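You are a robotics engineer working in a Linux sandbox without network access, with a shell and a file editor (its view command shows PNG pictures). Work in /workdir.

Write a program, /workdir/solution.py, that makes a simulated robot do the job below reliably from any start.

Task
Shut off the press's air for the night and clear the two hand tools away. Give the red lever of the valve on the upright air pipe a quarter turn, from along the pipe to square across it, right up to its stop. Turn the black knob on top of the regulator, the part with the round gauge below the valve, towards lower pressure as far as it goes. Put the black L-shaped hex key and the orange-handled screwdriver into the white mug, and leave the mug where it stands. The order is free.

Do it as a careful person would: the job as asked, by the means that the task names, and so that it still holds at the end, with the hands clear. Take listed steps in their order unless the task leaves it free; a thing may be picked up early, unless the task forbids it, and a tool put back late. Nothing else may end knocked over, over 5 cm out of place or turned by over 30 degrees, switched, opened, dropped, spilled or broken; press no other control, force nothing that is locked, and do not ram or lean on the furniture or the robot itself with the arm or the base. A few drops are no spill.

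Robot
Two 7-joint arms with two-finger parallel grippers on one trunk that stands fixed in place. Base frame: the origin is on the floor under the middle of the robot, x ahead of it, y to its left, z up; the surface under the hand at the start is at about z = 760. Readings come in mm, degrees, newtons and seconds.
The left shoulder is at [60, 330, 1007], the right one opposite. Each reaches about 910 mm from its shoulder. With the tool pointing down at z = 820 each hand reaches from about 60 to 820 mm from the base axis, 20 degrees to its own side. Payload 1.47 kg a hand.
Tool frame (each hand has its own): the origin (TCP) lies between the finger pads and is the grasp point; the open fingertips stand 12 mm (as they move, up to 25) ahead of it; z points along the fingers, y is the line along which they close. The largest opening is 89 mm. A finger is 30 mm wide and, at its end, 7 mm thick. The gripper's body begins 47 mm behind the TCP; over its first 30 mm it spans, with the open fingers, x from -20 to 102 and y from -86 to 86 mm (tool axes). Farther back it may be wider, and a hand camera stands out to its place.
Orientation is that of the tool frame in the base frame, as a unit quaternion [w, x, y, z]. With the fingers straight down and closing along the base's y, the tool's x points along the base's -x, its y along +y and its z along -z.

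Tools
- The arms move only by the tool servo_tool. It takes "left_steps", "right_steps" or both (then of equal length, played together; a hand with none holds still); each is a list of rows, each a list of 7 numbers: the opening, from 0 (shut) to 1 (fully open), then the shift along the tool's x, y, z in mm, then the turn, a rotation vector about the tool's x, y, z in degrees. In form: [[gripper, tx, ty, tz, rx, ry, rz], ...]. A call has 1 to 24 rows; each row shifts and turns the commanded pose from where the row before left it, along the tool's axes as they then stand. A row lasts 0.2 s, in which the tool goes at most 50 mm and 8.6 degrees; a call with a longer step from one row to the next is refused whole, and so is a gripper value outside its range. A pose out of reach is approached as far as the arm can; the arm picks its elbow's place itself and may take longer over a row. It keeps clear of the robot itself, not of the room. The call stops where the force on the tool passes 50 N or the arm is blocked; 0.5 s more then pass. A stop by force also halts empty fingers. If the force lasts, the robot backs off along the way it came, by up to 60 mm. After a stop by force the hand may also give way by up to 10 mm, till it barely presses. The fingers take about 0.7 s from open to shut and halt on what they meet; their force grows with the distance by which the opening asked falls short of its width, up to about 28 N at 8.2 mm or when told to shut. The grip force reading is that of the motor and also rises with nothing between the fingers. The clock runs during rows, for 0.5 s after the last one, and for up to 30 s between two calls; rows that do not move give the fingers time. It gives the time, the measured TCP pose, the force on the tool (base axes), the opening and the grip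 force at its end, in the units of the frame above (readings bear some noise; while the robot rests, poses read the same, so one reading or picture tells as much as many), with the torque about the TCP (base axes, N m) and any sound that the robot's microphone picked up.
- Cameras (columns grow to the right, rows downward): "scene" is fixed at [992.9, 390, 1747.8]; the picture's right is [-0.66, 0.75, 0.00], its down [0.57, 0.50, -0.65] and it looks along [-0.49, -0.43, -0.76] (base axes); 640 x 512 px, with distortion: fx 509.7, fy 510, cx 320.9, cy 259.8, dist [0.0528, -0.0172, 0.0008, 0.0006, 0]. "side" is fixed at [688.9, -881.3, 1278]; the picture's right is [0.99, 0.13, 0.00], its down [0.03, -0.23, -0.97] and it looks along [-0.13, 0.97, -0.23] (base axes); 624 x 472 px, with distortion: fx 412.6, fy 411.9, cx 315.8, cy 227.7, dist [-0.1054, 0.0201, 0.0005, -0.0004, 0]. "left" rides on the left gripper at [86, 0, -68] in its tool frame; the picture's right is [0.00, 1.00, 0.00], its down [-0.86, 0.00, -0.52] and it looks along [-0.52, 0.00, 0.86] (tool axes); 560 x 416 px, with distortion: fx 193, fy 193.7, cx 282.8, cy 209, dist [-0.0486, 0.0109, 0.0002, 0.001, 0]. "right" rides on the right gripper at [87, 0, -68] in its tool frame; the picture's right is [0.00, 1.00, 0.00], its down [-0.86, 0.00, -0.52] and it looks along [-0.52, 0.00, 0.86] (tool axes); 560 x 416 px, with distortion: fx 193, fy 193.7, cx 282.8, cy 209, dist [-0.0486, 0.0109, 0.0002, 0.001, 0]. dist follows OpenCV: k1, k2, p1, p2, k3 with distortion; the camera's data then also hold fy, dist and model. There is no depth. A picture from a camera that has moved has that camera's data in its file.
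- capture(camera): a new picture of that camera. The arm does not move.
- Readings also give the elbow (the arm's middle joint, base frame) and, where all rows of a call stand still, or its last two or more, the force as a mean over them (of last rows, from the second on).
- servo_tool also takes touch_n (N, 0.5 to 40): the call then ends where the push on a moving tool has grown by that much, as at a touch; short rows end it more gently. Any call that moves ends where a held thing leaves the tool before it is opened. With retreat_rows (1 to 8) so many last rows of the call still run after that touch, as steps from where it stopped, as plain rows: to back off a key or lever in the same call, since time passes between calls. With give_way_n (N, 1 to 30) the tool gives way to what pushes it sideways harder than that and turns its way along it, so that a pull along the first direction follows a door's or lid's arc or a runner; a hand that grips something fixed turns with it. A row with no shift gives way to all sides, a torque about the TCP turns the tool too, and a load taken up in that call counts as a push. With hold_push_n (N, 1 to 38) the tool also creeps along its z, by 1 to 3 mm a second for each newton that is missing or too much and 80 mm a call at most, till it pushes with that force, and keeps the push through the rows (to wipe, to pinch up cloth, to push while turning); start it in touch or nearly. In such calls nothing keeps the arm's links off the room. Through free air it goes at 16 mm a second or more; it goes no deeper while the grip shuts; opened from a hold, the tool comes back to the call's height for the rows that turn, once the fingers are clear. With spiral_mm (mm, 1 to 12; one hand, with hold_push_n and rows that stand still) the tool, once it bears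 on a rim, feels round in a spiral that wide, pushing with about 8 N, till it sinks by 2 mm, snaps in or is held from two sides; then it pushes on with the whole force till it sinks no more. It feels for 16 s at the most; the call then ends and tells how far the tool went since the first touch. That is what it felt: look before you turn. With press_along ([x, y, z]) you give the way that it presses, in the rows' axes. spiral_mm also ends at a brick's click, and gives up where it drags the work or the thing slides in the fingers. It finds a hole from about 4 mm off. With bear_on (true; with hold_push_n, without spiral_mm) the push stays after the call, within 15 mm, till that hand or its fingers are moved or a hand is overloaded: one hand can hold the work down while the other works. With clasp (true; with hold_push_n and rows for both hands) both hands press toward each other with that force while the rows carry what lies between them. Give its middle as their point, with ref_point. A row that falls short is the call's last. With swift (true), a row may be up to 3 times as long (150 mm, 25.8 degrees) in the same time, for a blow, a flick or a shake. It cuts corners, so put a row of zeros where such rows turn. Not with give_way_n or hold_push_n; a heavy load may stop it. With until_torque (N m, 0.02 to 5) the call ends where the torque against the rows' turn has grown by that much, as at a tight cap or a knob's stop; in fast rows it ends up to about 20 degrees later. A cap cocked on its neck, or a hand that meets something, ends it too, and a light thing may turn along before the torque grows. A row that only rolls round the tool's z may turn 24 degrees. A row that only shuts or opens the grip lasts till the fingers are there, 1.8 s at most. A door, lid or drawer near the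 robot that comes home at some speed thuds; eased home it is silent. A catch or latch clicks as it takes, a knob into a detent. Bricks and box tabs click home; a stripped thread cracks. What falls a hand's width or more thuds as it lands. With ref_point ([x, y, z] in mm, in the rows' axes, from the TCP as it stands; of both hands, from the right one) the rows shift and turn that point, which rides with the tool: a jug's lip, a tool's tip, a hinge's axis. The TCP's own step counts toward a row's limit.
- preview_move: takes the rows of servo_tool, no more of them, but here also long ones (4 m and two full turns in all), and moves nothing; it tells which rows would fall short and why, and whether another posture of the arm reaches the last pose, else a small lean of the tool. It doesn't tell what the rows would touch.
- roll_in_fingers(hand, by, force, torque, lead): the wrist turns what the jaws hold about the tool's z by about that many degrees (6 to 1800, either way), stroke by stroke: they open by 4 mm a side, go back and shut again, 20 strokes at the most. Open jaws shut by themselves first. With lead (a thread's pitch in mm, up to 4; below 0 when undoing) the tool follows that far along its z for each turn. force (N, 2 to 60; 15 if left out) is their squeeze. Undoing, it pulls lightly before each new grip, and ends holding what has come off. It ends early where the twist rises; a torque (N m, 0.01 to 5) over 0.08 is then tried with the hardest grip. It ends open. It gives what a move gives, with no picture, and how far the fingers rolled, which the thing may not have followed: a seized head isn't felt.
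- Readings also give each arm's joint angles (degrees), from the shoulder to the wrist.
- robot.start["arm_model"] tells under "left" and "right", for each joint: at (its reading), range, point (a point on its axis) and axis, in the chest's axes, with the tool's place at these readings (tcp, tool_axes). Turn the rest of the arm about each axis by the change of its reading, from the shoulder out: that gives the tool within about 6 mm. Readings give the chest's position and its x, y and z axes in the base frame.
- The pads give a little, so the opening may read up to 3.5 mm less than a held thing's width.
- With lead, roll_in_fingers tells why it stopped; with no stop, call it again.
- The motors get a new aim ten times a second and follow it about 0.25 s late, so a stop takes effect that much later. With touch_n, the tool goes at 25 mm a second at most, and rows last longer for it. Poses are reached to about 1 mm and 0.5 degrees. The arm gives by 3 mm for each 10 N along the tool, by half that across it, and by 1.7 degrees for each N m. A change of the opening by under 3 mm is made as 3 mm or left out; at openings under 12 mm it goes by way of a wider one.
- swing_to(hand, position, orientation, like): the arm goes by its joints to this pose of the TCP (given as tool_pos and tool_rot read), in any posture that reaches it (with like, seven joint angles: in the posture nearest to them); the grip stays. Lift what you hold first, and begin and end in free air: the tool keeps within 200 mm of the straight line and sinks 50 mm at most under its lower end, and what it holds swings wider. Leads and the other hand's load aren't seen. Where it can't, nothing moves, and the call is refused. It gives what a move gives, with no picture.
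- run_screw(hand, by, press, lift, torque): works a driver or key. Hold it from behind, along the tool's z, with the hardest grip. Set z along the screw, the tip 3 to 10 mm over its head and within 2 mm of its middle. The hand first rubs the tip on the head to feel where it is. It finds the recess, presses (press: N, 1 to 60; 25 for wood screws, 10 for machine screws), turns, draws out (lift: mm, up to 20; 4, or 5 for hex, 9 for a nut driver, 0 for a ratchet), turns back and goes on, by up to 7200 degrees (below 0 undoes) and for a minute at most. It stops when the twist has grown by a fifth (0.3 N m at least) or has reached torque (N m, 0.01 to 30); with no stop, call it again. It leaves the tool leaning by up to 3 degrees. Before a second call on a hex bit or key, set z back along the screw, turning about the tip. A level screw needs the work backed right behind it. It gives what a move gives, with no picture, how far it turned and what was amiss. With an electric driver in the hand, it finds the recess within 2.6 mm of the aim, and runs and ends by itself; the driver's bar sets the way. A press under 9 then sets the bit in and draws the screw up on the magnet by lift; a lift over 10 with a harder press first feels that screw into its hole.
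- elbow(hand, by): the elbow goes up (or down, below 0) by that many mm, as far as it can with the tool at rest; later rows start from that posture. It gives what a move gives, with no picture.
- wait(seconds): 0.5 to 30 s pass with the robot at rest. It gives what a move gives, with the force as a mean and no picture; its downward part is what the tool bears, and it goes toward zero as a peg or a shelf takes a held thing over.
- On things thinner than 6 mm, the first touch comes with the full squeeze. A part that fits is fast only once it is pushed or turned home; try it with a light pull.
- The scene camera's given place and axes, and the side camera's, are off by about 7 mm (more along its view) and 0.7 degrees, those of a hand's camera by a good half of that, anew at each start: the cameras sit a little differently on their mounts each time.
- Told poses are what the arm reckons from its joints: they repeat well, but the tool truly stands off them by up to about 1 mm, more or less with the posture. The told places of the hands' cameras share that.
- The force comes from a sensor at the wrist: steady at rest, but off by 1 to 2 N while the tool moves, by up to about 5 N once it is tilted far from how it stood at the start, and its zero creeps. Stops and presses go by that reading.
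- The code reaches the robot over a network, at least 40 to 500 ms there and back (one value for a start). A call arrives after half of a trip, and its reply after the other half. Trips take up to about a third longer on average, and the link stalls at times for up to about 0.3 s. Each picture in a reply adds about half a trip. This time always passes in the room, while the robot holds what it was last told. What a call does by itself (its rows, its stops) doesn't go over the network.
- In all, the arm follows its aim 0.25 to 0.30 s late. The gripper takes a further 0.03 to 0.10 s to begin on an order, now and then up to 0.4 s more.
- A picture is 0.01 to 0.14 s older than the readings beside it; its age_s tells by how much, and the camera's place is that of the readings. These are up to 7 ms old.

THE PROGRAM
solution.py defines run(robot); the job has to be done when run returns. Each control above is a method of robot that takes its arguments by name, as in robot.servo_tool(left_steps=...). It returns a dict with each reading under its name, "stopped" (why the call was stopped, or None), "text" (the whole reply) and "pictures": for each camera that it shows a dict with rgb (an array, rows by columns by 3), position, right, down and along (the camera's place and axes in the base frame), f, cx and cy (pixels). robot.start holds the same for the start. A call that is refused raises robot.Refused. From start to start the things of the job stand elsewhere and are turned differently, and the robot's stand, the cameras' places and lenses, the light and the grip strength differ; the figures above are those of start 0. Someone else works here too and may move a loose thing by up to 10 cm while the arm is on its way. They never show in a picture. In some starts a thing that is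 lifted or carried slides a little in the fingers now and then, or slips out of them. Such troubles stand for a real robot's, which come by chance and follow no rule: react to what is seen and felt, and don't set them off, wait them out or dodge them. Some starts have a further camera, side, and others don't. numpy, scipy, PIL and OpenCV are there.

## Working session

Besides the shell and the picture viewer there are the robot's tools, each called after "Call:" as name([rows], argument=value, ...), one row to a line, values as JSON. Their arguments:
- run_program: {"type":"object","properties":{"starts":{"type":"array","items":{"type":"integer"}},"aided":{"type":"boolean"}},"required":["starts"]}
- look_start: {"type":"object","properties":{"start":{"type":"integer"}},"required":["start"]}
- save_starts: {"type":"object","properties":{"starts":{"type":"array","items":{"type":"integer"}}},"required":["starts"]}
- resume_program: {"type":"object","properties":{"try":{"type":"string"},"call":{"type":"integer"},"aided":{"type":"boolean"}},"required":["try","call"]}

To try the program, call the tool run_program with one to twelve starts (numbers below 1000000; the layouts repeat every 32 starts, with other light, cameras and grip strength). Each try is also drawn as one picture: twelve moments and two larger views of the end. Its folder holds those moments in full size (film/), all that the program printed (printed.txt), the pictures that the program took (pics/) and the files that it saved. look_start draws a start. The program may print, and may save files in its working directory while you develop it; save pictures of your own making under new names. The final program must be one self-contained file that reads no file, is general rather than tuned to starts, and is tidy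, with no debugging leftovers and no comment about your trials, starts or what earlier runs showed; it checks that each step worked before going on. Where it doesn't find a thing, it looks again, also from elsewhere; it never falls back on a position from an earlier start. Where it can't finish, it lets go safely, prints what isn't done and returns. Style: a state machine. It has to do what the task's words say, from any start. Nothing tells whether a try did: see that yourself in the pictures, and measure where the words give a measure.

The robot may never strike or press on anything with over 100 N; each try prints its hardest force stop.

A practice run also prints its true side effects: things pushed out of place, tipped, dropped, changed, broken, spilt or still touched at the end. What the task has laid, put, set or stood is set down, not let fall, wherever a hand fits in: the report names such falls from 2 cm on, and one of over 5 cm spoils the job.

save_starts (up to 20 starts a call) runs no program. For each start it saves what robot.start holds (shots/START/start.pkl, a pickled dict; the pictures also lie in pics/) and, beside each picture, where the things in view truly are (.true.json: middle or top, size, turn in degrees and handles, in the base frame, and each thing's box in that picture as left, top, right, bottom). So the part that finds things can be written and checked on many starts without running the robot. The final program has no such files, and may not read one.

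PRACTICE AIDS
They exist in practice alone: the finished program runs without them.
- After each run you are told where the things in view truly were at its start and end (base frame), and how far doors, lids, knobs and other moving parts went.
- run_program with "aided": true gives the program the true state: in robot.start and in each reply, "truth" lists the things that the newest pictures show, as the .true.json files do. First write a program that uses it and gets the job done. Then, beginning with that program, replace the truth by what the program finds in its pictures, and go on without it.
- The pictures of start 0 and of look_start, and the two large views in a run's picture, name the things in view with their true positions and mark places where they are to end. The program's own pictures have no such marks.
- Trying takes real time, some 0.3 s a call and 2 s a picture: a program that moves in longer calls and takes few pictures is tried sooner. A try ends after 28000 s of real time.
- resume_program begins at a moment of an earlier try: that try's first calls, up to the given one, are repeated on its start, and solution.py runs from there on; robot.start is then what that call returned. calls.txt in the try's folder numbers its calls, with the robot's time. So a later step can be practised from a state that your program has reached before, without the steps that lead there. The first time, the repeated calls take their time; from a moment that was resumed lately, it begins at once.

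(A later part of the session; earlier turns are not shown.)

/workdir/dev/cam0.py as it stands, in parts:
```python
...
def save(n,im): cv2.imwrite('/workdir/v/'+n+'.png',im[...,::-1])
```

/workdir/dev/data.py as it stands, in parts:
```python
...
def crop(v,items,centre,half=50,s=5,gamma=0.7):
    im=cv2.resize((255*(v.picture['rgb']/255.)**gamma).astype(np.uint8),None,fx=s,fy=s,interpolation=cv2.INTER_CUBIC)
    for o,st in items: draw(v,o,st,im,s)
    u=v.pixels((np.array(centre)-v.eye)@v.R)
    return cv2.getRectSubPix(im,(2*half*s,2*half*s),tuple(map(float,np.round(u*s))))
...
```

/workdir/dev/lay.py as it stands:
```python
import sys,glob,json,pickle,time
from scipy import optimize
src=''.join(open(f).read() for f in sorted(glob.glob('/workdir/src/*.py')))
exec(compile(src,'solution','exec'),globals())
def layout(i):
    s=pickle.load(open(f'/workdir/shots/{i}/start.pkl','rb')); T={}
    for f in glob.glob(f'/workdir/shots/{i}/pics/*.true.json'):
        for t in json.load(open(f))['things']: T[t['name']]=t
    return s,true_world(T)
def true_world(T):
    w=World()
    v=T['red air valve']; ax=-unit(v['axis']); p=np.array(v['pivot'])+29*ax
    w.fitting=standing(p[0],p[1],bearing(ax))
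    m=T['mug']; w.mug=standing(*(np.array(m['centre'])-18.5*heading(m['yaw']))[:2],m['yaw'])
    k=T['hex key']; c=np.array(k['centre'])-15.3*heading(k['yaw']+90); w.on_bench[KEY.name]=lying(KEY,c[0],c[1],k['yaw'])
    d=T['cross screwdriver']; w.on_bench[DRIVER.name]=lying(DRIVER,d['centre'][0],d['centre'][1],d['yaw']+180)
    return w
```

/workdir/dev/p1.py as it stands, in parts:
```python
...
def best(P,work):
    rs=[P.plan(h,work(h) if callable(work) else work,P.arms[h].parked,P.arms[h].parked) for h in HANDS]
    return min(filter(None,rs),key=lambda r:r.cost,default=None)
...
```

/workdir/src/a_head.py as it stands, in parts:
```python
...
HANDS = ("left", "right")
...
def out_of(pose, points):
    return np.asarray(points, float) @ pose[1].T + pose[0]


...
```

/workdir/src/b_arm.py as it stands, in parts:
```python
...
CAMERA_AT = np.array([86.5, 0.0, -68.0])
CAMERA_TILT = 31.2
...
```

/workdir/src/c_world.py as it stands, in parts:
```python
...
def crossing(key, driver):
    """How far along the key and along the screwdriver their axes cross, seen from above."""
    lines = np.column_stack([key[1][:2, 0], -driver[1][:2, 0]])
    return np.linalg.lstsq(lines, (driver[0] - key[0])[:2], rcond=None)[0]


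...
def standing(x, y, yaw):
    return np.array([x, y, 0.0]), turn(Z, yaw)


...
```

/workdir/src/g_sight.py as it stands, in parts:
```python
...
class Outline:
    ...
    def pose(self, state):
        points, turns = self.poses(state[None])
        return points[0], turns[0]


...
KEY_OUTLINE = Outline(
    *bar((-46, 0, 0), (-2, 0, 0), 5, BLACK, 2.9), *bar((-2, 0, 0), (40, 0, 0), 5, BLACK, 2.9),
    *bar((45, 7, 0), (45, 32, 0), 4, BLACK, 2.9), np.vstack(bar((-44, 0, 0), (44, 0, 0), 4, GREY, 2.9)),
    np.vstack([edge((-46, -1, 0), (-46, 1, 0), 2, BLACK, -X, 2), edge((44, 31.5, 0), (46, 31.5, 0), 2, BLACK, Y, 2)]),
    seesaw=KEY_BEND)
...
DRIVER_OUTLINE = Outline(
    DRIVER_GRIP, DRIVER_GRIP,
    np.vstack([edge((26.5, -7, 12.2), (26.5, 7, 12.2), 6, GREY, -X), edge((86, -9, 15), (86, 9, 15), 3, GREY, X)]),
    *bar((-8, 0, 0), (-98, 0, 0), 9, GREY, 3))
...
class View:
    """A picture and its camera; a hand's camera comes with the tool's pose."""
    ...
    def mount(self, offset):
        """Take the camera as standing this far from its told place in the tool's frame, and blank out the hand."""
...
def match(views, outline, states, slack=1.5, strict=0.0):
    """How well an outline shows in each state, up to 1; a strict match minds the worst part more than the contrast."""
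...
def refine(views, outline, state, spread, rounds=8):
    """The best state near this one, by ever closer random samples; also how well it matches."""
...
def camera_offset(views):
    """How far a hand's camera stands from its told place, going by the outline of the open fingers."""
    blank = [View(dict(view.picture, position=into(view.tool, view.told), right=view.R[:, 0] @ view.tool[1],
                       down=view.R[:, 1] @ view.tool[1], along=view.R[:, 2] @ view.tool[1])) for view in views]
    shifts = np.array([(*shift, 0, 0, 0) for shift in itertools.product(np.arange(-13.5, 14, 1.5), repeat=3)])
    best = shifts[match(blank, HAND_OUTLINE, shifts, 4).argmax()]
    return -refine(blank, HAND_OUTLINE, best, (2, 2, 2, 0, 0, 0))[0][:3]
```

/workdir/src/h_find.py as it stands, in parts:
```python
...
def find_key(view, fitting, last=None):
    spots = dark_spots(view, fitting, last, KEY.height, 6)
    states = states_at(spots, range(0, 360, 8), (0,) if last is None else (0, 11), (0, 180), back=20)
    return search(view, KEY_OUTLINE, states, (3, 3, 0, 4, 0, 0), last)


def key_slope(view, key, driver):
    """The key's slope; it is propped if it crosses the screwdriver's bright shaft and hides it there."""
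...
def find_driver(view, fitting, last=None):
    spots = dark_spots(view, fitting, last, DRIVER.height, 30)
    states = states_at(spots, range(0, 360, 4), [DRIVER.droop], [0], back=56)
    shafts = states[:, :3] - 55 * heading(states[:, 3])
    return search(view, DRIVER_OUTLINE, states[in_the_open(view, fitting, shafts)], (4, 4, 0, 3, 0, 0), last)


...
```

```bash
cd /workdir; ls runs/046_start2048 runs/046_start2048/pics | head -120; cat runs/046_start2048/calls.txt | cut -c1-200 | sed -n 95,330p
```

```text
runs/046_start2048:
calls.txt
film
film.png
pics
printed.txt
solution.py

runs/046_start2048/pics:
000_left.json
000_left.png
000_right.json
000_right.png
000_scene.json
000_scene.png
000_side.json
000_side.png
019_right.json
019_right.png
021_right.json
021_right.png
033_left.json
033_left.png
035_left.json
035_left.png
049_right.json
049_right.png
101_right.json
101_right.png
116_left.json
116_left.png
136_left.json
136_left.png
147_left.json
147_left.png
164_right.json
164_right.png
168_right.json
168_right.png
181_right.json
181_right.png
189_right.json
189_right.png
203_left.json
203_left.png
205_left.json
205_left.png
208_left.json
208_left.png
210_left.json
210_left.png
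213_left.json
213_left.png
221_right.json
221_right.png
224_right.json
224_right.png
226_right.json
226_right.png
237_left.json
237_left.png
250_left.json
250_left.png
252_left.json
252_left.png
260_right.json
260_right.png
273_right.json
273_right.png
275_right.json
275_right.png
284_left.json
284_left.png
300_right.json
300_right.png
302_right.json
302_right.png
306_right.json
306_right.png
312_left.json
312_left.png
319_right.json
319_right.png
325_right.json
325_right.png
330_left.json
330_left.png
332_left.json
332_left.png
338_right.json
338_right.png
343_left.json
343_left.png
345_left.json
345_left.png
348_left.json
348_left.png
351_left.json
351_left.png
353_left.json
353_left.png
355_left.json
355_left.png
358_left.json
358_left.png
360_left.json
360_left.png
362_left.json
362_left.png
364_left.json
364_left.png
367_left.json
367_left.png
369_left.json
369_left.png
95 151.4 s servo_tool
96 152.7 s servo_tool
97 154.3 s servo_tool
98 155.4 s servo_tool
99 156.2 s servo_tool
100 157.0 s servo_tool
101 157.8 s servo_tool
102 159.1 s servo_tool
103 160.3 s servo_tool
104 161.5 s servo_tool
105 162.8 s servo_tool
106 164.0 s servo_tool
107 165.3 s servo_tool
108 166.3 s servo_tool
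109 167.1 s servo_tool
110 168.7 s servo_tool
111 170.3 s servo_tool
112 170.4 s capture
113 183.7 s swing_to
114 185.0 s swing_to
115 186.4 s swing_to
116 187.9 s swing_to
117 189.4 s swing_to
118 190.9 s swing_to
119 192.4 s swing_to
120 194.1 s swing_to
121 194.2 s capture
122 196.1 s servo_tool
123 197.1 s servo_tool
124 199.0 s servo_tool
125 200.3 s servo_tool
126 201.3 s servo_tool
127 202.5 s servo_tool
128 207.9 s servo_tool
129 212.0 s servo_tool
130 213.1 s servo_tool
131 214.8 s servo_tool
132 216.6 s swing_to
133 218.0 s swing_to
134 220.3 s swing_to
135 221.9 s swing_to
136 222.0 s capture
137 241.0 s swing_to
138 242.5 s swing_to
139 242.6 s capture
140 245.8 s servo_tool
141 246.8 s servo_tool
142 248.7 s servo_tool
143 250.1 s servo_tool
144 251.1 s servo_tool
145 252.3 s servo_tool
146 257.7 s servo_tool
147 261.9 s servo_tool
148 262.9 s servo_tool
149 264.1 s servo_tool
150 265.5 s servo_tool
151 265.6 s capture
152 279.4 s swing_to
153 280.6 s swing_to
154 281.6 s swing_to
155 282.6 s swing_to
156 283.6 s swing_to
157 284.7 s swing_to
158 284.7 s capture
159 289.2 s servo_tool
160 290.4 s servo_tool
161 292.4 s servo_tool
162 293.6 s servo_tool
163 295.4 s servo_tool
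164 296.4 s servo_tool
165 297.6 s servo_tool
166 299.6 s swing_to
167 301.2 s swing_to
168 303.6 s swing_to
169 305.2 s swing_to
170 307.2 s servo_tool
171 307.3 s capture
172 310.4 s swing_to
173 310.5 s capture
174 342.3 s swing_to
175 342.4 s capture
176 345.3 s swing_to
177 345.4 s capture
178 377.2 s swing_to
179 377.4 s capture
180 381.2 s swing_to
181 382.8 s swing_to
182 384.1 s swing_to
183 385.4 s swing_to
184 387.5 s swing_to
185 389.6 s swing_to
186 391.8 s servo_tool
187 391.8 s capture
188 424.0 s swing_to
189 424.1 s capture
190 427.5 s swing_to
191 427.8 s capture
192 450.4 s swing_to
193 452.5 s swing_to
194 453.9 s swing_to
195 455.4 s swing_to
196 457.5 s swing_to
197 458.6 s swing_to
198 459.7 s swing_to
199 461.0 s swing_to
200 462.3 s swing_to
201 462.4 s capture
202 466.6 s servo_tool
203 468.8 s servo_tool
204 470.9 s servo_tool
205 472.4 s servo_tool
206 473.4 s servo_tool
207 474.6 s servo_tool
208 476.0 s servo_tool
209 477.6 s servo_tool
210 480.1 s swing_to
211 481.6 s swing_to
212 483.1 s servo_tool
213 483.3 s capture
214 486.6 s swing_to
215 486.7 s capture
216 518.3 s swing_to
217 519.9 s swing_to
218 522.1 s swing_to
219 523.5 s swing_to
220 525.8 s swing_to
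221 527.2 s swing_to
222 527.3 s capture
223 531.1 s servo_tool
224 532.8 s servo_tool
225 534.6 s servo_tool
226 535.9 s servo_tool
227 536.9 s servo_tool
228 538.2 s servo_tool
229 539.6 s servo_tool
230 541.4 s servo_tool
231 543.2 s swing_to
232 544.8 s swing_to
233 546.0 s servo_tool
234 546.1 s capture
235 548.9 s swing_to
236 549.0 s capture
237 581.6 s swing_to
238 584.1 s swing_to
239 586.2 s swing_to
240 587.3 s swing_to
241 588.4 s swing_to
242 589.8 s swing_to
243 592.0 s swing_to
244 592.0 s capture
245 597.0 s servo_tool
246 598.5 s servo_tool
247 600.5 s servo_tool
248 601.9 s servo_tool
249 602.9 s servo_tool
250 604.3 s servo_tool
251 605.7 s servo_tool
252 607.3 s servo_tool
253 609.0 s swing_to
254 610.4 s swing_to
255 611.7 s swing_to
256 613.1 s swing_to
257 614.8 s swing_to
258 616.4 s swing_to
259 616.5 s capture
260 619.4 s swing_to
261 619.5 s capture
262 651.2 s swing_to
263 652.8 s swing_to
264 652.9 s capture
265 656.6 s swing_to
266 659.0 s swing_to
267 660.9 s swing_to
268 662.5 s swing_to
269 663.7 s servo_tool
270 663.8 s capture
271 666.9 s swing_to
272 668.6 s swing_to
273 670.7 s swing_to
274 672.0 s swing_to
275 673.5 s swing_to
276 674.8 s swing_to
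277 674.9 s capture
278 707.1 s swing_to
279 708.6 s swing_to
280 710.1 s swing_to
281 711.5 s swing_to
282 711.6 s capture
283 715.4 s swing_to
284 717.8 s swing_to
285 719.5 s swing_to
286 721.0 s swing_to
287 721.1 s capture
288 724.2 s swing_to
289 724.3 s capture
290 756.1 s swing_to
291 758.5 s swing_to
292 761.0 s swing_to
293 762.6 s swing_to
294 762.7 s capture
295 766.5 s swing_to
296 768.2 s swing_to
297 769.8 s swing_to
298 772.2 s swing_to
299 772.3 s capture
300 775.5 s swing_to
301 775.6 s capture
302 807.4 s swing_to
303 807.5 s capture
304 810.1 s swing_to
305 811.5 s swing_to
306 811.6 s capture
307 843.5 s swing_to
308 843.6 s capture
309 846.8 s swing_to
310 846.9 s capture
311 879.4 s swing_to
312 879.5 s capture
313 883.5 s swing_to
314 883.5 s capture
315 915.3 s swing_to
316 915.4 s capture
317 918.7 s swing_to
318 918.8 s capture
319 951.3 s swing_to
320 951.4 s capture
321 955.5 s swing_to
322 955.6 s capture
323 958.3 s swing_to
324 959.7 s swing_to
325 961.7 s swing_to
326 963.8 s swing_to
```

View /workdir/runs/046_start2048/film.png

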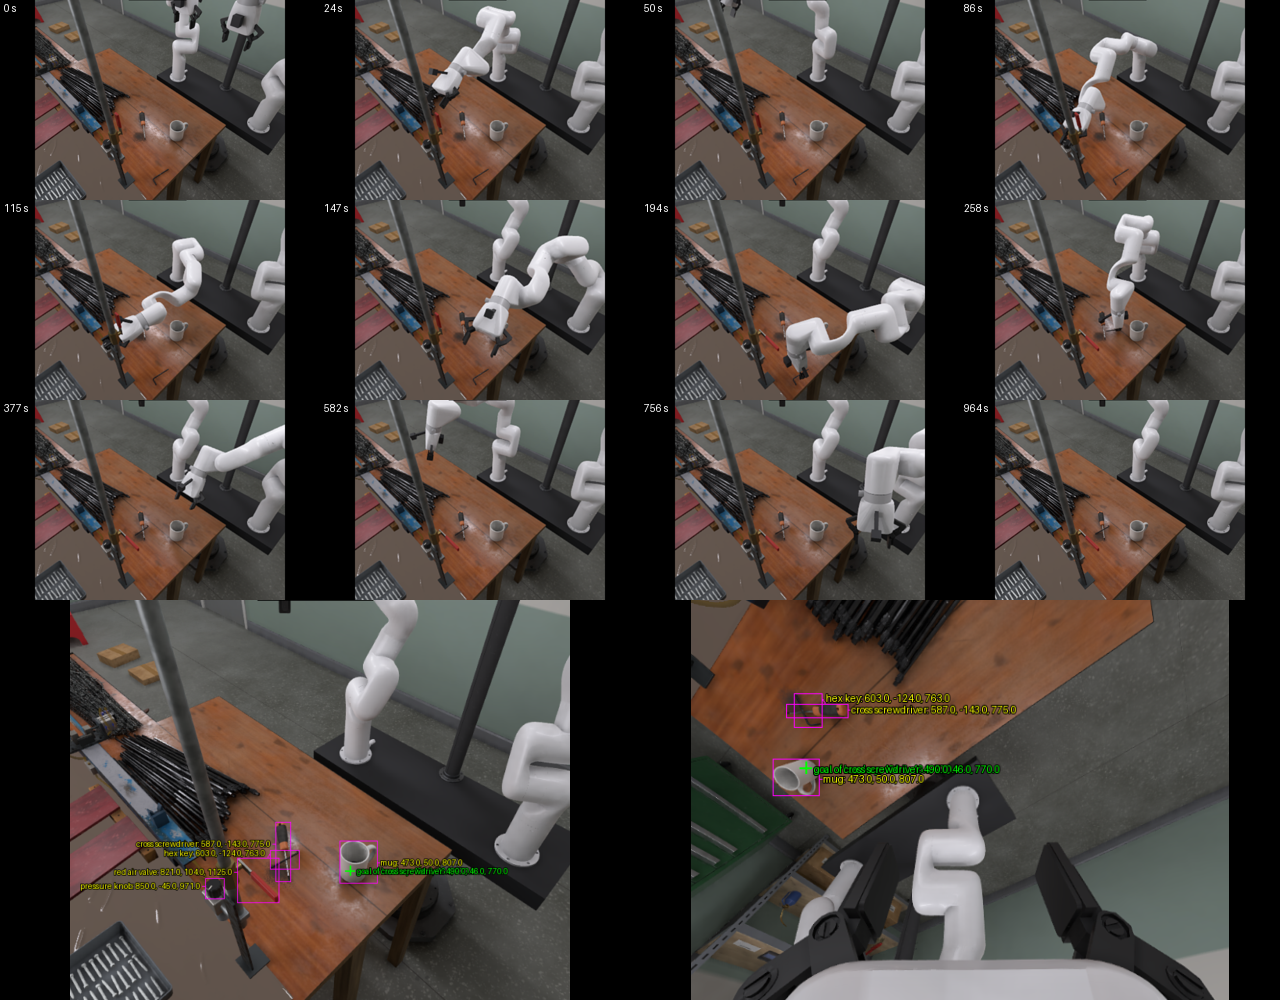

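```bash
cd /workdir; grep capture runs/046_start2048/calls.txt | awk '{printf "%s ", $1}'; echo; ls runs/046_start2048/pics/*.png | xargs -n1 basename | tr '\n' ' '; cat runs/046_start2048/pics/189_right.json; ls dev; cat dev/kf.py
```

```text
16 18 27 29 40 82 94 112 121 136 139 151 158 171 173 175 177 179 187 189 191 201 213 215 222 234 236 244 259 261 264 270 277 282 287 289 294 299 301 303 306 308 310 312 314 316 318 320 322 
000_left.png 000_right.png 000_scene.png 000_side.png 019_right.png 021_right.png 033_left.png 035_left.png 049_right.png 101_right.png 116_left.png 136_left.png 147_left.png 164_right.png 168_right.png 181_right.png 189_right.png 203_left.png 205_left.png 208_left.png 210_left.png 213_left.png 221_right.png 224_right.png 226_right.png 237_left.png 250_left.png 252_left.png 260_right.png 273_right.png 275_right.png 284_left.png 300_right.png 302_right.png 306_right.png 312_left.png 319_right.png 325_right.png 330_left.png 332_left.png 338_right.png 343_left.png 345_left.png 348_left.png 351_left.png 353_left.png 355_left.png 358_left.png 360_left.png 362_left.png 364_left.png 367_left.png 369_left.png {"position": [749.9, -130.3, 917.7], "right": [-0.3491, -0.9144, 0.2054], "down": [-0.6329, 0.3916, 0.668], "along": [-0.6911, 0.1031, -0.7153], "f": 193.0, "cx": 282.8, "cy": 209.0, "fy": 193.7, "dist": [-0.0486, 0.0109, 0.0002, 0.001, 0], "model": "radial", "age_s": 0.032}V0.npy
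V1.npy
V2.npy
V3.npy
V4.npy
V5.npy
base.py
bias.py
brief.sh
cal.py
cam0.py
d0.py
data.py
dims.py
dv.py
dv2.py
e1.py
e2.py
e3.py
e4.py
e5.py
ev.py
ev0.py
hfit.py
hp.py
hp2.py
hs.py
hs2.py
kf.py
kf2.py
kin0.py
ks.py
ks2.py
lay.py
map.py
mont.py
nd.py
offs2.py
offsets.pkl
p1.py
p2.py
pf.py
sc.py
sc2.py
sc3.py
show.py
sim.py
sw.py
swsim.py
swsim2.py
swtest.py
t.py
t185.py
t2.py
t3.py
t4.py
t5.py
t6.py
x1.py
from lay import *
import re,os
np.set_printoptions(suppress=True,precision=1)
def tool_of(rd,h):
    w,x,y,z=rd[h+'_tool_rot']; return np.array(rd[h+'_tool_pos'],float),Rotation.from_quat([x,y,z,w]).as_matrix()
def cases(pattern):
    for d in sorted(glob.glob('/workdir/runs/'+pattern)):
        if not os.path.exists(d+'/printed.txt'): continue
        L=open(d+'/printed.txt').read().split('\n'); offs={}; cur=None; fit=None
        for i,l in enumerate(L):
            m=re.match(r'\s+picture (\d+) (left|right)',l)
            if m: cur=(m.group(1),m.group(2))
            m=re.match(r'\s+camera_offset \[(.*)\]',l)
            if m and cur: offs[cur[1]]=np.array(eval(m.group(1)))
            m=re.match(r'\s+fitting \[(.*?)\] err \[(.*?)\]',l)
            if m: fit=np.array(m.group(1).split(),float); err=np.array(m.group(2).split(),float)
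            if 'find_pointer' in l and cur and fit is not None:
                f=glob.glob(f'{d}/**/{cur[0]}_*.pkl',recursive=True)
                if not f: continue
                pic,rd,T,_=pickle.load(open(f[0],'rb'))
                v=View(pic,tool_of(rd,cur[1])); v.mount(offs[cur[1]])
                nxt=' '.join(L[i+1:i+3]); kind='knob' if 'TURN_KNOB' in nxt else 'needle' if 'turn_knob' in f[0] else 'lever' if 'PUSH_LEVER' in nxt else 'other'
                yield os.path.basename(d),kind,v,fit,fit-err,l
if __name__=='__main__':
  E=[]
  for name,kind,v,fit,true,l in cases('0[234]*'):
    if kind!='knob': continue
    s=np.array([fit[0],fit[1],0,fit[2],0,0]); tp=out_of(standing(*true[:3]),KNOB)
    s2,sc=refine([v],fitting_outline(0),s,(3,3,0,0,0,0))
    a=into((np.zeros(3),standing(*true[:3])[1]),out_of(standing(*fit[:3]),KNOB)-tp)[:2]; b=into((np.zeros(3),standing(*true[:3])[1]),out_of(standing(*s2[[0,1,3]]),KNOB)-tp)[:2]
    E.append((*a,*b))
    if max(np.hypot(*a),np.hypot(*b))>3: print(name,a,b,round(float(sc),2))
  E=np.array(E); print(len(E),E.mean(0),E.std(0),np.abs(E).max(0))
```

```bash
cd /workdir; python - <<'E'
from PIL import Image, ImageDraw
d='runs/046_start2048/pics/'
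names=['181_right','189_right','203_left','205_left','208_left','210_left','213_left','221_right','224_right']
S=Image.new('RGB',(560*3,416*3))
for i,n in enumerate(names):
    im=Image.open(d+n+'.png').convert('RGB'); ImageDraw.Draw(im).text((5,5),n,fill=(255,255,0)); S.paste(im,(560*(i%3),416*(i//3)))
S.save('v/s2048a.png')
E
```

```text
(no output)
```

View /workdir/v/s2048a.png

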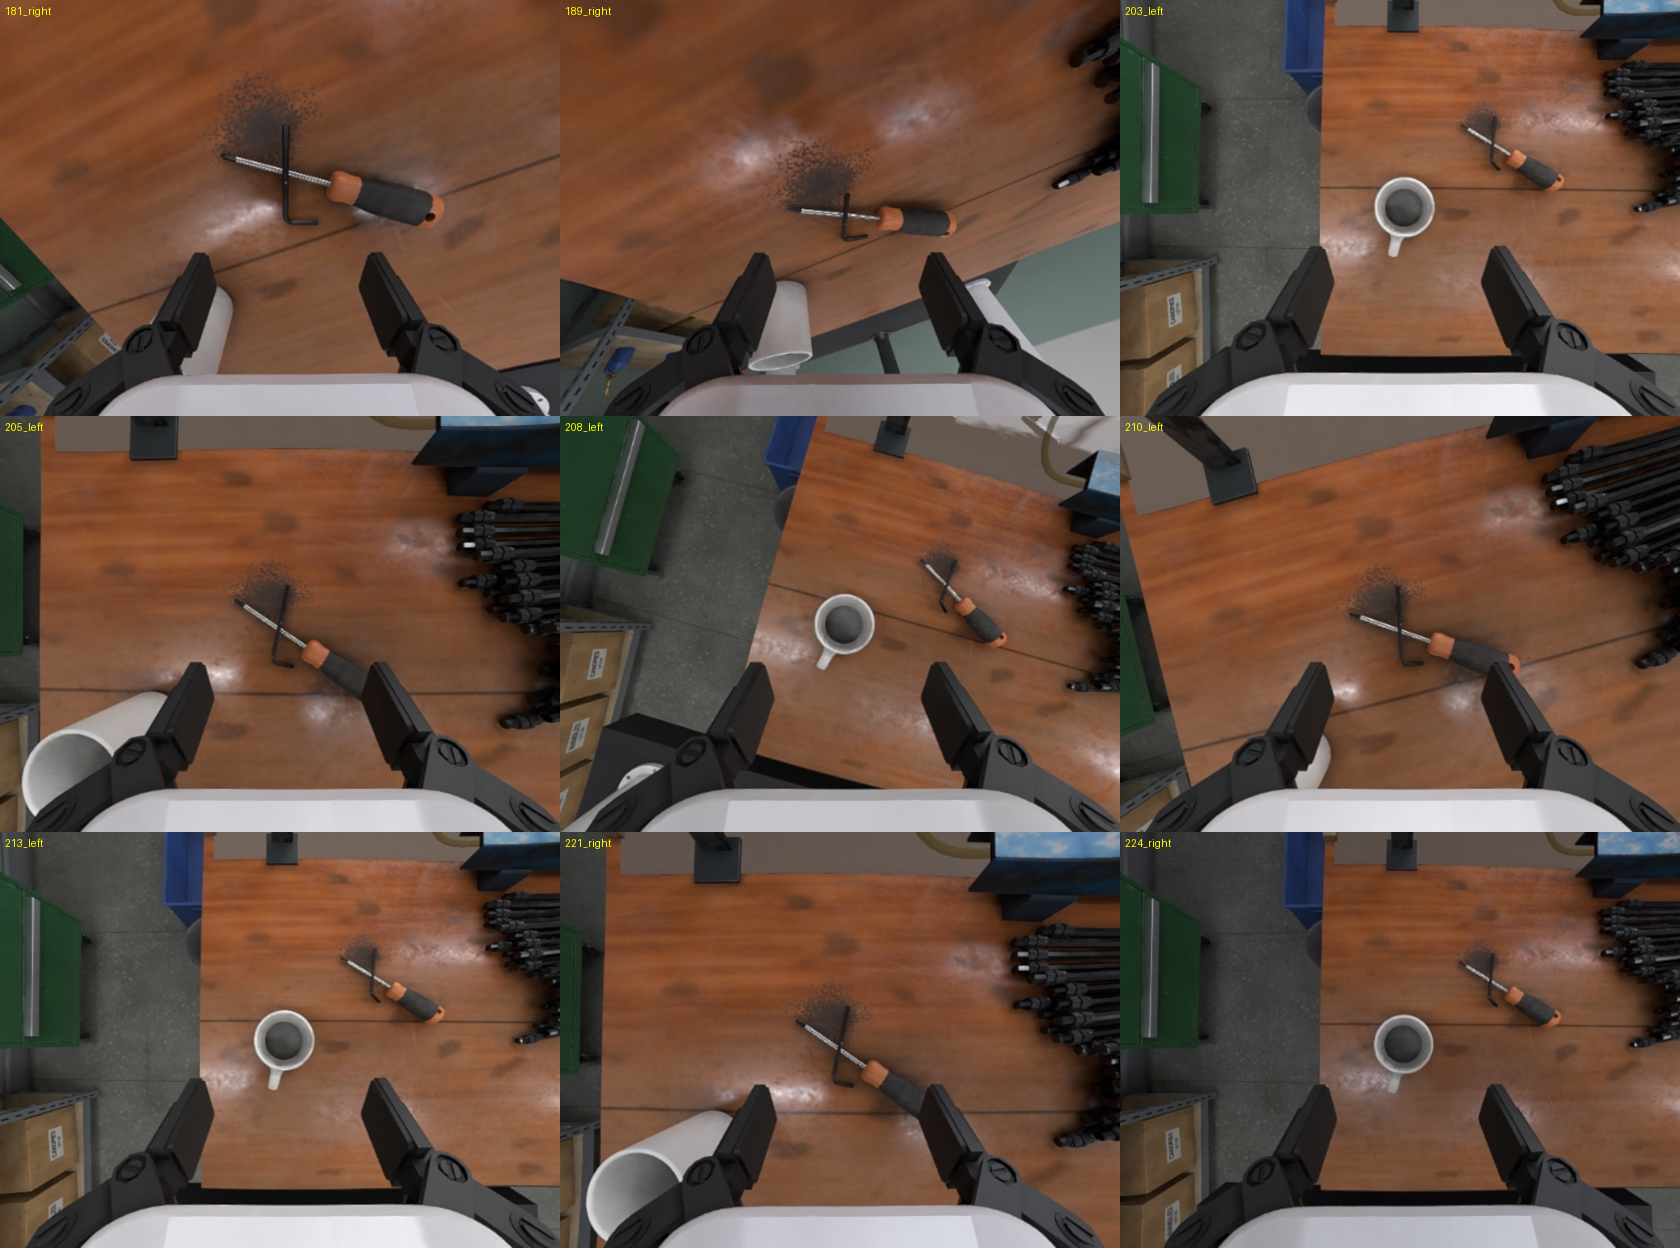

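```bash
cd /workdir; python - <<'E'
from PIL import Image, ImageDraw
d='runs/046_start2048/pics/'
names='189_right 205_left 221_right 226_right 237_left 252_left 260_right 275_right 284_left 302_right 306_right 312_left 319_right 325_right 332_left 338_right 345_left 351_left 355_left 369_left'.split()
S=Image.new('RGB',(400*4,300*5))
for i,n in enumerate(names):
    im=Image.open(d+n+'.png').convert('RGB').crop((180,125,380,275)).resize((400,300),Image.BICUBIC); ImageDraw.Draw(im).text((5,5),n,fill=(255,255,0)); S.paste(im,(400*(i%4),300*(i//4)))
S.save('v/s2048b.png')
E
cat dev/lay.py
```

```text
import sys,glob,json,pickle,time
from scipy import optimize
src=''.join(open(f).read() for f in sorted(glob.glob('/workdir/src/*.py')))
exec(compile(src,'solution','exec'),globals())
def layout(i):
    s=pickle.load(open(f'/workdir/shots/{i}/start.pkl','rb')); T={}
    for f in glob.glob(f'/workdir/shots/{i}/pics/*.true.json'):
        for t in json.load(open(f))['things']: T[t['name']]=t
    return s,true_world(T)
def true_world(T):
    w=World()
    v=T['red air valve']; ax=-unit(v['axis']); p=np.array(v['pivot'])+29*ax
    w.fitting=standing(p[0],p[1],bearing(ax))
    m=T['mug']; w.mug=standing(*(np.array(m['centre'])-18.5*heading(m['yaw']))[:2],m['yaw'])
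    k=T['hex key']; c=np.array(k['centre'])-15.3*heading(k['yaw']+90); w.on_bench[KEY.name]=lying(KEY,c[0],c[1],k['yaw'])
    d=T['cross screwdriver']; w.on_bench[DRIVER.name]=lying(DRIVER,d['centre'][0],d['centre'][1],d['yaw']+180)
    return w
```

View /workdir/v/s2048b.png

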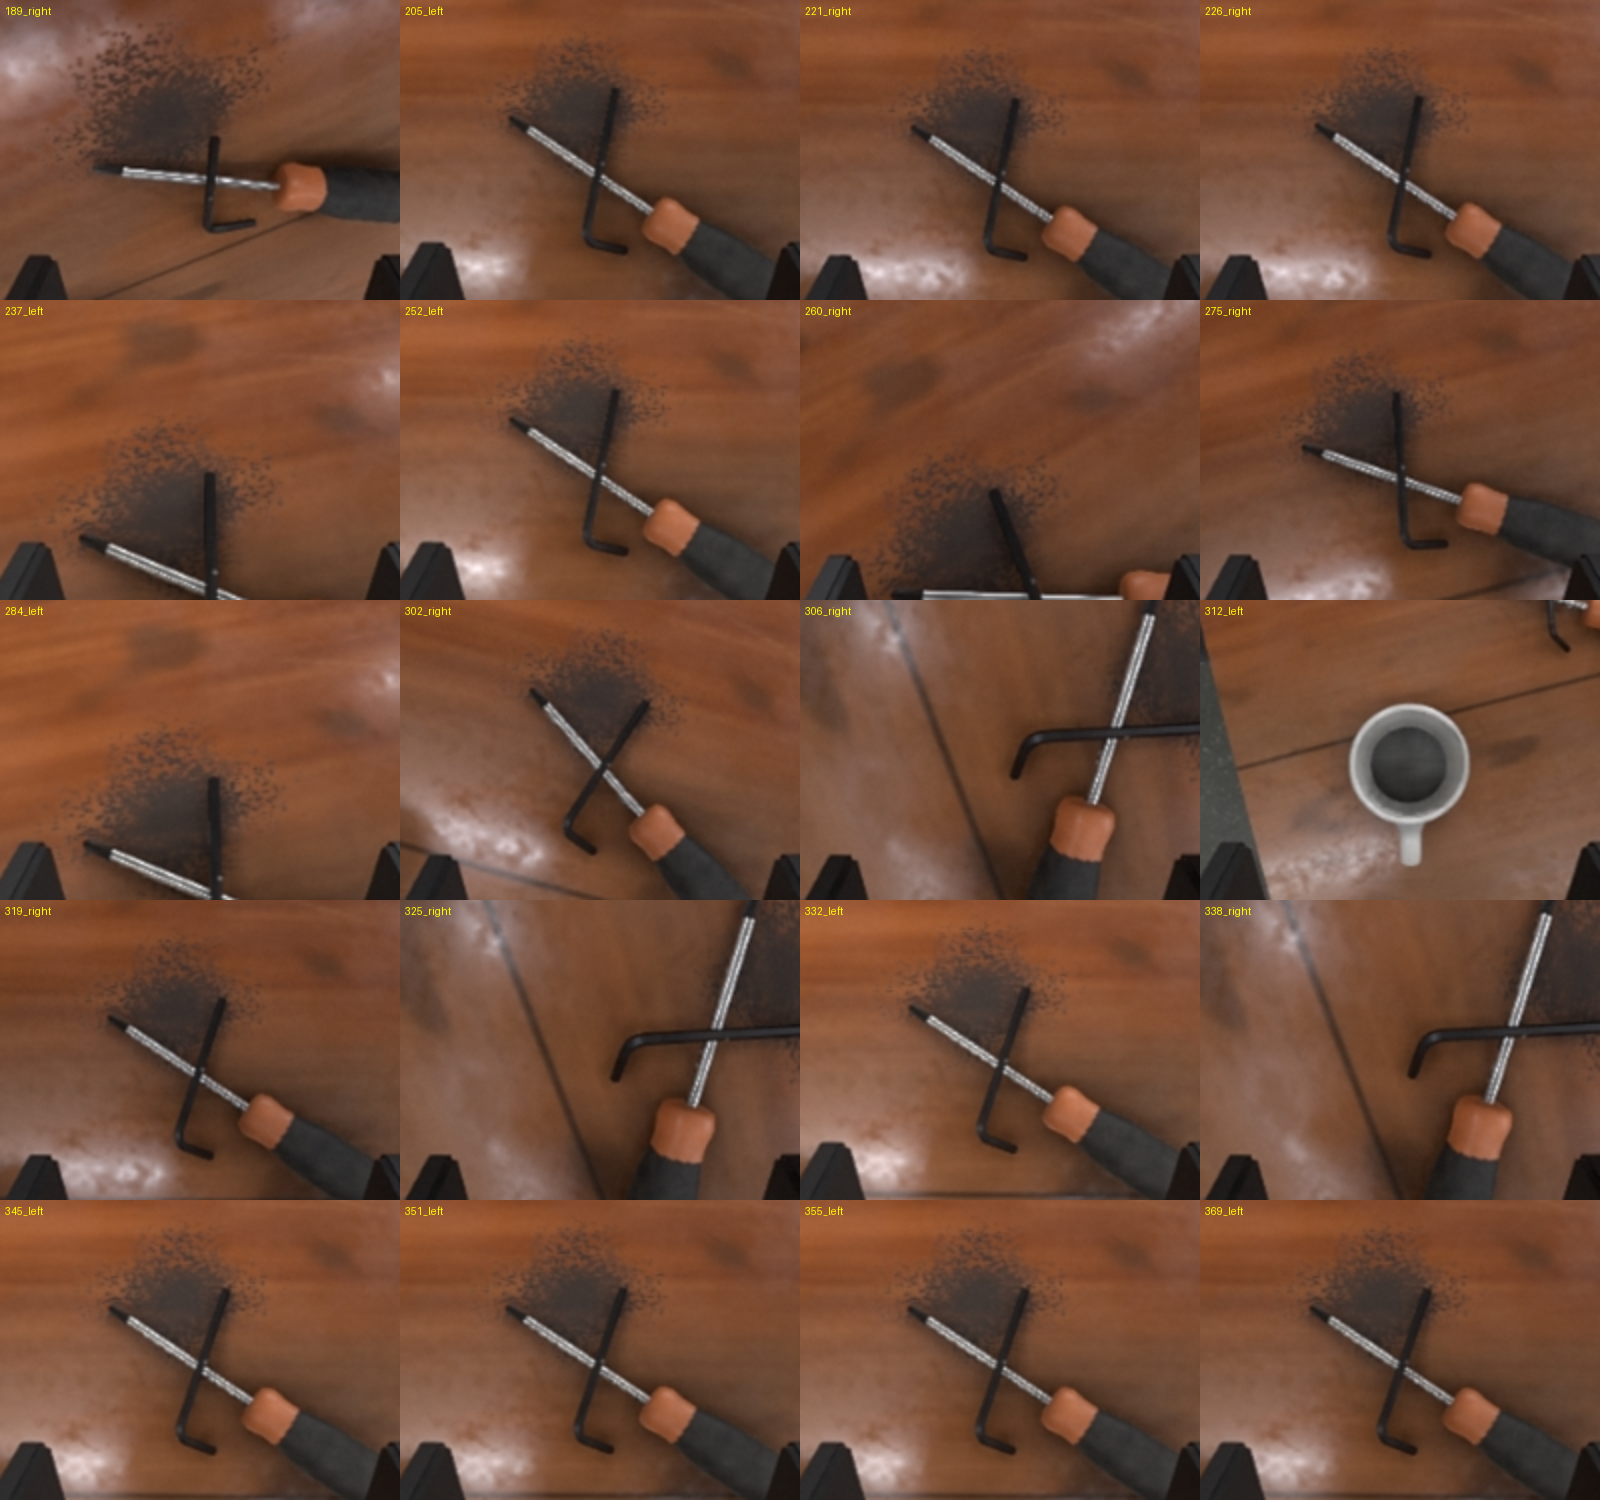

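Call:
save_starts(starts=[2048])

```text
shots/2048: start.pkl, pics/000_scene.true.json, pics/000_right.true.json, pics/000_left.true.json, pics/000_side.true.json
```

```bash
cd /workdir; cat > dev/rep.py <<'E'
from lay import *
from PIL import Image
np.set_printoptions(suppress=True,precision=1)
def load_views(run):
    out={}; d=f'/workdir/runs/{run}/pics/'
    for f in sorted(glob.glob(d+'*.png')):
        n=f.split('/')[-1][:-4]; h=n.split('_')[1]
        if h not in HANDS: continue
        p=json.load(open(f[:-4]+'.json')); p['rgb']=np.array(Image.open(f).convert('RGB'))
        Rc=np.array([p['right'],p['down'],p['along']]).T
        t=np.radians(CAMERA_TILT); Rin=np.array([[0,1,0],[-np.cos(t),0,-np.sin(t)],[-np.sin(t),0,np.cos(t)]]).T
        R=Rotation.from_matrix(Rc@Rin.T).as_matrix()
        out[n]=View(p,(np.array(p['position'])-R@CAMERA_AT,R))
    for h in HANDS:
        vs=[v for n,v in out.items() if n.endswith(h)]
        off=camera_offset(vs[:5])
        for v in vs: v.mount(off)
    return out
if __name__=='__main__':
    V=load_views('046_start2048'); fit=standing(850,50,0)
    lastk=lastd=None
    for n,v in V.items():
        if int(n[:3])<160: continue
        d,sd=find_driver(v,fit); k,sk=find_key(v,fit)
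        line=f'{n} d {sd:.2f} {d[[0,1,3]] if d is not None else None} k {sk:.2f} {k[[0,1,3,4,5]] if k is not None else None}'
        if sd>0.55: lastd=d
        if lastk is not None:
            k2,s2=find_key(v,fit,lastk); line+=f' | near {s2:.2f} {k2[[0,1,3,4,5]]}'
        else: k2,s2=k,sk
        if s2>sk: k,sk=k2,s2
        if sk>0.36 and lastd is not None:
            k[4]=key_slope(v,KEY_OUTLINE.pose(k),DRIVER_OUTLINE.pose(lastd)); k,s3=refine([v],KEY_OUTLINE,k,(2,2,0,2,0,0)); lastk=k
            line+=f' -> {k[[0,1,3,4,5]]} {s3:.2f} cross {crossing(KEY_OUTLINE.pose(k),DRIVER_OUTLINE.pose(lastd))}'
        print(line,flush=True)
E
cd dev; export OMP_NUM_THREADS=1; python rep.py
```

```text
164_right d 0.86 [ 578.5 -140.4  234.2] k 0.74 [585.7 -10.9  84.1   0.    0. ] -> [585.7 -10.8  84.1   0.    0. ] 0.74 cross [-140.2   12.2]
168_right d 0.23 [830.9 -15.4  89.3] k 0.94 [588.5  -7.9  84.4   0.    0. ] | near 0.94 [588.5  -7.9  84.4   0.    0. ] -> [588.5  -7.9  84.4   0.    0. ] 0.94 cross [-137.8    5.7]
181_right d 0.87 [ 579.3 -139.4  234.8] k 0.88 [ 596.2 -103.5  159.3    0.     0. ] | near 0.88 [ 596.2 -103.5  159.3    0.     0. ] -> [ 595.4 -103.2  159.1   12.2    0. ] 0.82 cross [ -8.2 -40.9]
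189_right d 0.92 [ 576.7 -139.6  234.7] k 0.58 [ 593.8 -105.6  156.2    0.     0. ] | near 0.85 [ 592.9 -102.4  159.4   12.2    0. ] -> [ 593.  -102.5  159.2   11.7    0. ] 0.82 cross [ -8.4 -41.8]
203_left d 0.82 [ 585.8 -145.1  236.5] k 0.43 [ 612.1 -119.3  175.3    0.     0. ] | near 0.43 [ 612.1 -119.3  175.3    0.     0. ] -> [ 607.4 -112.6  183.8   18.7    0. ] 0.41 cross [  0.1 -39. ]
205_left d 0.85 [ 584.8 -143.4  236.6] k 0.67 [ 609.7 -112.8  167.9    0.     0. ] | near 0.68 [ 607.1 -112.6  167.8   18.7    0. ] -> [ 608.  -112.7  167.9   15.1    0. ] 0.68 cross [  2.7 -37.6]
208_left d 0.81 [ 585.7 -145.3  236.6] k 0.45 [ 611.9 -119.2  175.3    0.     0. ] | near 0.45 [ 611.9 -119.2  175.3    0.     0. ] -> [ 609.  -112.7  183.3   18.6    0. ] 0.37 cross [  1.8 -39.1]
210_left d 0.86 [ 584.7 -143.2  236.6] k 0.64 [ 609.4 -112.5  168.3    0.     0. ] | near 0.67 [ 607.3 -112.4  167.9   18.6    0. ] -> [ 607.8 -112.4  168.    15.2    0. ] 0.67 cross [  2.6 -37.5]
213_left d 0.82 [ 585.4 -145.   236.7] k 0.43 [ 611.8 -118.9  175.3    0.     0. ] | near 0.43 [ 611.8 -118.9  175.3    0.     0. ] -> [ 607.6 -112.2  183.8   18.8    0. ] 0.40 cross [  0.7 -39.3]
221_right d 0.85 [ 583.1 -143.5  236.6] k 0.66 [ 607.6 -113.2  168.2    0.     0. ] | near 0.67 [ 606.5 -113.   168.4   11.     0. ] -> [ 605.8 -112.9  168.3   15.6    0. ] 0.67 cross [  2.4 -37.3]
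224_right d 0.83 [ 582.7 -143.5  236.7] k 0.46 [ 608.9 -117.7  175.7    0.     0. ] | near 0.46 [ 608.9 -117.7  175.7    0.     0. ] -> [ 605.1 -111.2  184.1   18.8    0. ] 0.40 cross [  1.2 -38.6]
226_right d 0.85 [ 583.4 -143.7  236.7] k 0.65 [ 608.3 -113.4  168.5    0.     0. ] | near 0.66 [ 607.  -113.2  168.6   11.     0. ] -> [ 606.3 -113.1  168.5   15.7    0. ] 0.66 cross [  2.7 -37.3]
237_left d 0.27 [ 704.6 -295.5  298.1] k 0.60 [ 608.5 -112.9  168.8    0.     0. ] | near 0.66 [ 607.4 -112.6  169.2   11.     0. ] -> [ 606.6 -112.5  169.3   15.6    0. ] 0.66 cross [  2.5 -38.1]
250_left d 0.81 [ 585.4 -145.4  236.7] k 0.45 [ 612.  -119.2  175.6    0.     0. ] | near 0.45 [ 612.  -119.2  175.6    0.     0. ] -> [ 607.2 -112.3  184.2   18.8    0. ] 0.43 cross [  0.2 -39.7]
252_left d 0.85 [ 584.6 -143.2  236.6] k 0.64 [ 609.5 -112.7  168.1    0.     0. ] | near 0.66 [ 607.1 -112.4  168.    18.8    0. ] -> [ 607.7 -112.5  168.1   15.2    0. ] 0.66 cross [  2.6 -37.6]
260_right d 0.29 [ 571.3 -160.7  236.8] k 0.50 [ 606.7 -112.6  170.     0.     0. ] | near 0.63 [ 605.5 -111.7  170.7   15.2    0. ] -> [ 605.6 -111.8  170.6   14.5    0. ] 0.63 cross [  0.2 -37.9]
273_right d 0.83 [ 582.8 -143.4  236.7] k 0.49 [ 608.2 -117.7  175.4    0.     0. ] | near 0.49 [ 608.2 -117.7  175.4    0.     0. ] -> [ 605.3 -111.2  183.1   18.5    0. ] 0.43 cross [  1.4 -38.5]
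275_right d 0.86 [ 583.3 -142.9  236.7] k 0.65 [ 607.9 -112.5  168.2    0.     0. ] | near 0.66 [ 605.7 -112.3  167.9   18.5    0. ] -> [ 606.4 -112.4  167.9   15.2    0. ] 0.66 cross [  2.9 -37.3]
284_left d 0.26 [ 705.6 -294.7  296.9] k 0.56 [ 608.2 -112.6  168.9    0.     0. ] | near 0.66 [ 607.2 -112.2  169.3   11.     0. ] -> [ 606.3 -111.9  169.4   15.7    0. ] 0.67 cross [  2.5 -37.7]
300_right d 0.82 [ 583.7 -144.4  236.8] k 0.41 [ 602.9 -119.7  168.7    0.     0. ] | near 0.41 [ 602.9 -119.7  168.7    0.     0. ] -> [ 599.6 -114.   176.3   16.2    0. ] 0.37 cross [ -4.  -36.2]
302_right d 0.86 [ 583.6 -144.5  236.8] k 0.67 [ 603.8 -115.3  161.2    0.     0. ] | near 0.67 [ 601.5 -114.6  161.5   16.2    0. ] -> [ 601.7 -114.6  161.6   15.     0. ] 0.67 cross [ -1.3 -35.3]
306_right d 0.85 [ 586.3 -145.9  236.8] k 0.54 [ 606.8 -118.7  165.     0.     0. ] | near 0.54 [ 606.8 -118.7  165.     0.     0. ] -> [ 603.4 -115.3  169.2   15.7    0. ] 0.38 cross [ -2.7 -36.1]
312_left d 0.83 [ 585.5 -144.9  236.7] k 0.41 [ 605.9 -119.9  168.4    0.     0. ] | near 0.41 [ 605.9 -119.9  168.4    0.     0. ] -> [ 602.5 -114.1  176.1   16.4    0. ] 0.37 cross [ -3.2 -36.7]
319_right d 0.86 [ 583.6 -143.3  236.7] k 0.64 [ 603.5 -114.   161.5    0.     0. ] | near 0.64 [ 601.2 -113.4  161.6   16.4    0. ] -> [ 601.7 -113.5  161.6   14.1    0. ] 0.64 cross [ -1.3 -35.2]
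325_right d 0.85 [ 586.5 -145.8  236.9] k 0.53 [ 606.8 -118.8  165.1    0.     0. ] | near 0.53 [ 606.8 -118.8  165.1    0.     0. ] -> [ 603.3 -115.2  169.3   15.8    0. ] 0.38 cross [ -3. -36.]
330_left d 0.83 [ 584.9 -144.9  236.8] k 0.40 [ 605.5 -118.9  167.8    0.     0. ] | near 0.40 [ 605.5 -118.9  167.8    0.     0. ] -> [ 601.6 -113.7  174.    16.2    0. ] 0.35 cross [ -3.7 -36.9]
332_left d 0.85 [ 584.7 -143.5  236.7] k 0.63 [ 604.9 -113.9  161.4    0.     0. ] | near 0.64 [ 602.9 -113.3  161.6   16.2    0. ] -> [ 603.2 -113.4  161.6   14.2    0. ] 0.64 cross [ -1.2 -35.8]
338_right d 0.85 [ 586.5 -145.9  236.7] k 0.54 [ 605.8 -118.6  165.3    0.     0. ] | near 0.54 [ 605.8 -118.6  165.3    0.     0. ] -> [ 603.4 -115.5  168.7   15.4    0. ] 0.35 cross [ -2.8 -35.9]
343_left d 0.83 [ 585.8 -144.7  236.6] k 0.42 [ 605.8 -119.6  168.4    0.     0. ] | near 0.42 [ 605.8 -119.6  168.4    0.     0. ] -> [ 603.1 -114.   175.2   16.3    0. ] 0.39 cross [ -2.9 -36.6]
345_left d 0.85 [ 585.  -143.2  236.7] k 0.63 [ 605.  -113.8  161.4    0.     0. ] | near 0.64 [ 603.  -113.3  161.5   16.3    0. ] -> [ 603.3 -113.4  161.6   14.2    0. ] 0.64 cross [ -1.1 -35.4]
348_left d 0.82 [ 585.9 -145.1  236.5] k 0.42 [ 605.8 -120.1  168.1    0.     0. ] | near 0.42 [ 605.8 -120.1  168.1    0.     0. ] -> [ 602.2 -114.3  175.8   16.2    0. ] 0.37 cross [ -4.1 -36.7]
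351_left d 0.85 [ 584.6 -143.5  236.7] k 0.64 [ 604.7 -114.1  161.5    0.     0. ] | near 0.64 [ 602.5 -113.6  161.5   16.2    0. ] -> [ 603.1 -113.7  161.5   14.2    0. ] 0.64 cross [ -1.1 -35.4]
353_left d 0.82 [ 585.6 -145.2  236.6] k 0.41 [ 605.8 -120.   168.6    0.     0. ] | near 0.41 [ 605.8 -120.   168.6    0.     0. ] -> [ 603.1 -114.3  175.4   16.3    0. ] 0.39 cross [ -2.9 -37. ]
355_left d 0.85 [ 584.6 -143.4  236.6] k 0.64 [ 604.6 -113.7  161.5    0.     0. ] | near 0.64 [ 602.5 -113.3  161.5   16.3    0. ] -> [ 603.  -113.4  161.4   14.1    0. ] 0.65 cross [ -1.2 -35.6]
358_left d 0.82 [ 585.7 -145.1  236.6] k 0.43 [ 605.6 -120.   168.6    0.     0. ] | near 0.43 [ 605.6 -120.   168.6    0.     0. ] -> [ 601.8 -114.1  175.9   16.2    0. ] 0.38 cross [ -4.4 -36.8]
360_left d 0.86 [ 584.8 -143.5  236.6] k 0.64 [ 605.  -113.9  161.4    0.     0. ] | near 0.64 [ 603.  -113.5  161.5   16.2    0. ] -> [ 603.3 -113.6  161.5   14.2    0. ] 0.64 cross [ -1.1 -35.5]
362_left d 0.83 [ 585.7 -145.5  236.7] k 0.41 [ 605.5 -120.2  168.4    0.     0. ] | near 0.41 [ 605.5 -120.2  168.4    0.     0. ] -> [ 601.7 -114.5  175.6   16.2    0. ] 0.37 cross [ -4.3 -36.8]
364_left d 0.85 [ 584.6 -143.4  236.7] k 0.65 [ 604.7 -113.8  161.3    0.     0. ] | near 0.65 [ 602.6 -113.3  161.3   16.2    0. ] -> [ 603.1 -113.5  161.2   14.2    0. ] 0.65 cross [ -1.1 -35.5]
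367_left d 0.83 [ 585.7 -145.1  236.6] k 0.43 [ 606.  -120.   167.9    0.     0. ] | near 0.43 [ 606.  -120.   167.9    0.     0. ] -> [ 602.4 -114.1  175.6   16.3    0. ] 0.39 cross [ -3.7 -37. ]
369_left d 0.85 [ 584.6 -143.4  236.7] k 0.64 [ 604.6 -114.   161.4    0.     0. ] | near 0.64 [ 602.5 -113.4  161.5   16.3    0. ] -> [ 602.9 -113.5  161.5   14.2    0. ] 0.64 cross [ -1.2 -35.5]
```

```bash
cd /workdir/dev; export OMP_NUM_THREADS=1; cat > t2048.py <<'E'
from rep import *
V=load_views('046_start2048'); fit=standing(850,50,0)
KEY_OUTLINE.seesaw=0
for names,s0 in ((['203_left','205_left','221_right','237_left','260_right','284_left'],[608,-113,770,168,0,0]),(['302_right','306_right','312_left','319_right','332_left'],[603,-114,770,161,0,0])):
    vs=[V[n] for n in names]; best=[]
    for p in (-12,0,12):
        for r in (-40,0,40):
            s=np.array(s0,float); s[4]=p; s[5]=r
            s,_=refine(vs,KEY_OUTLINE,s,(3,3,3,3,6,15),12); s,sc=refine(vs,KEY_OUTLINE,s,(2,2,2,2,3,8),12); best.append((sc,s))
    sc,s=max(best,key=lambda x:x[0]); print(sc,s,[round(float(match([v],KEY_OUTLINE,s[None],2.5,.5)[0]),2) for v in vs])
    P=KEY_OUTLINE.pose(s); print(out_of(P,[(-47,0,0),(0,0,0),(45,0,0),(45,33,0)]))
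from PIL import Image
S=Image.new('RGB',(1500,500))
for i,(n,c) in enumerate((('306_right',(335,195)),('260_right',(295,275)),('302_right',(285,215)))):
    S.paste(Image.fromarray(V[n].picture['rgb']).crop((c[0]-62,c[1]-62,c[0]+63,c[1]+63)).resize((500,500),Image.BICUBIC),(500*i,0))
S.save('../v/s2048c.png')
E
python t2048.py
```

```text
0.7991422 [ 610.4 -113.1  774.2  169.1   -7.8  -38.1] [0.45, 0.85, 0.78, 0.87, 0.82, 0.87]
[[ 656.1 -121.9  767.8]
 [ 610.4 -113.1  774.2]
 [ 566.6 -104.6  780.3]
 [ 559.  -129.6  760.1]]
0.7981658 [ 607.6 -115.9  774.9  161.7  -15.   -44.3] [0.86, 0.81, 0.58, 0.87, 0.84]
[[ 650.7 -130.1  762.7]
 [ 607.6 -115.9  774.9]
 [ 566.3 -102.3  786.5]
 [ 553.2 -122.8  764.2]]
```

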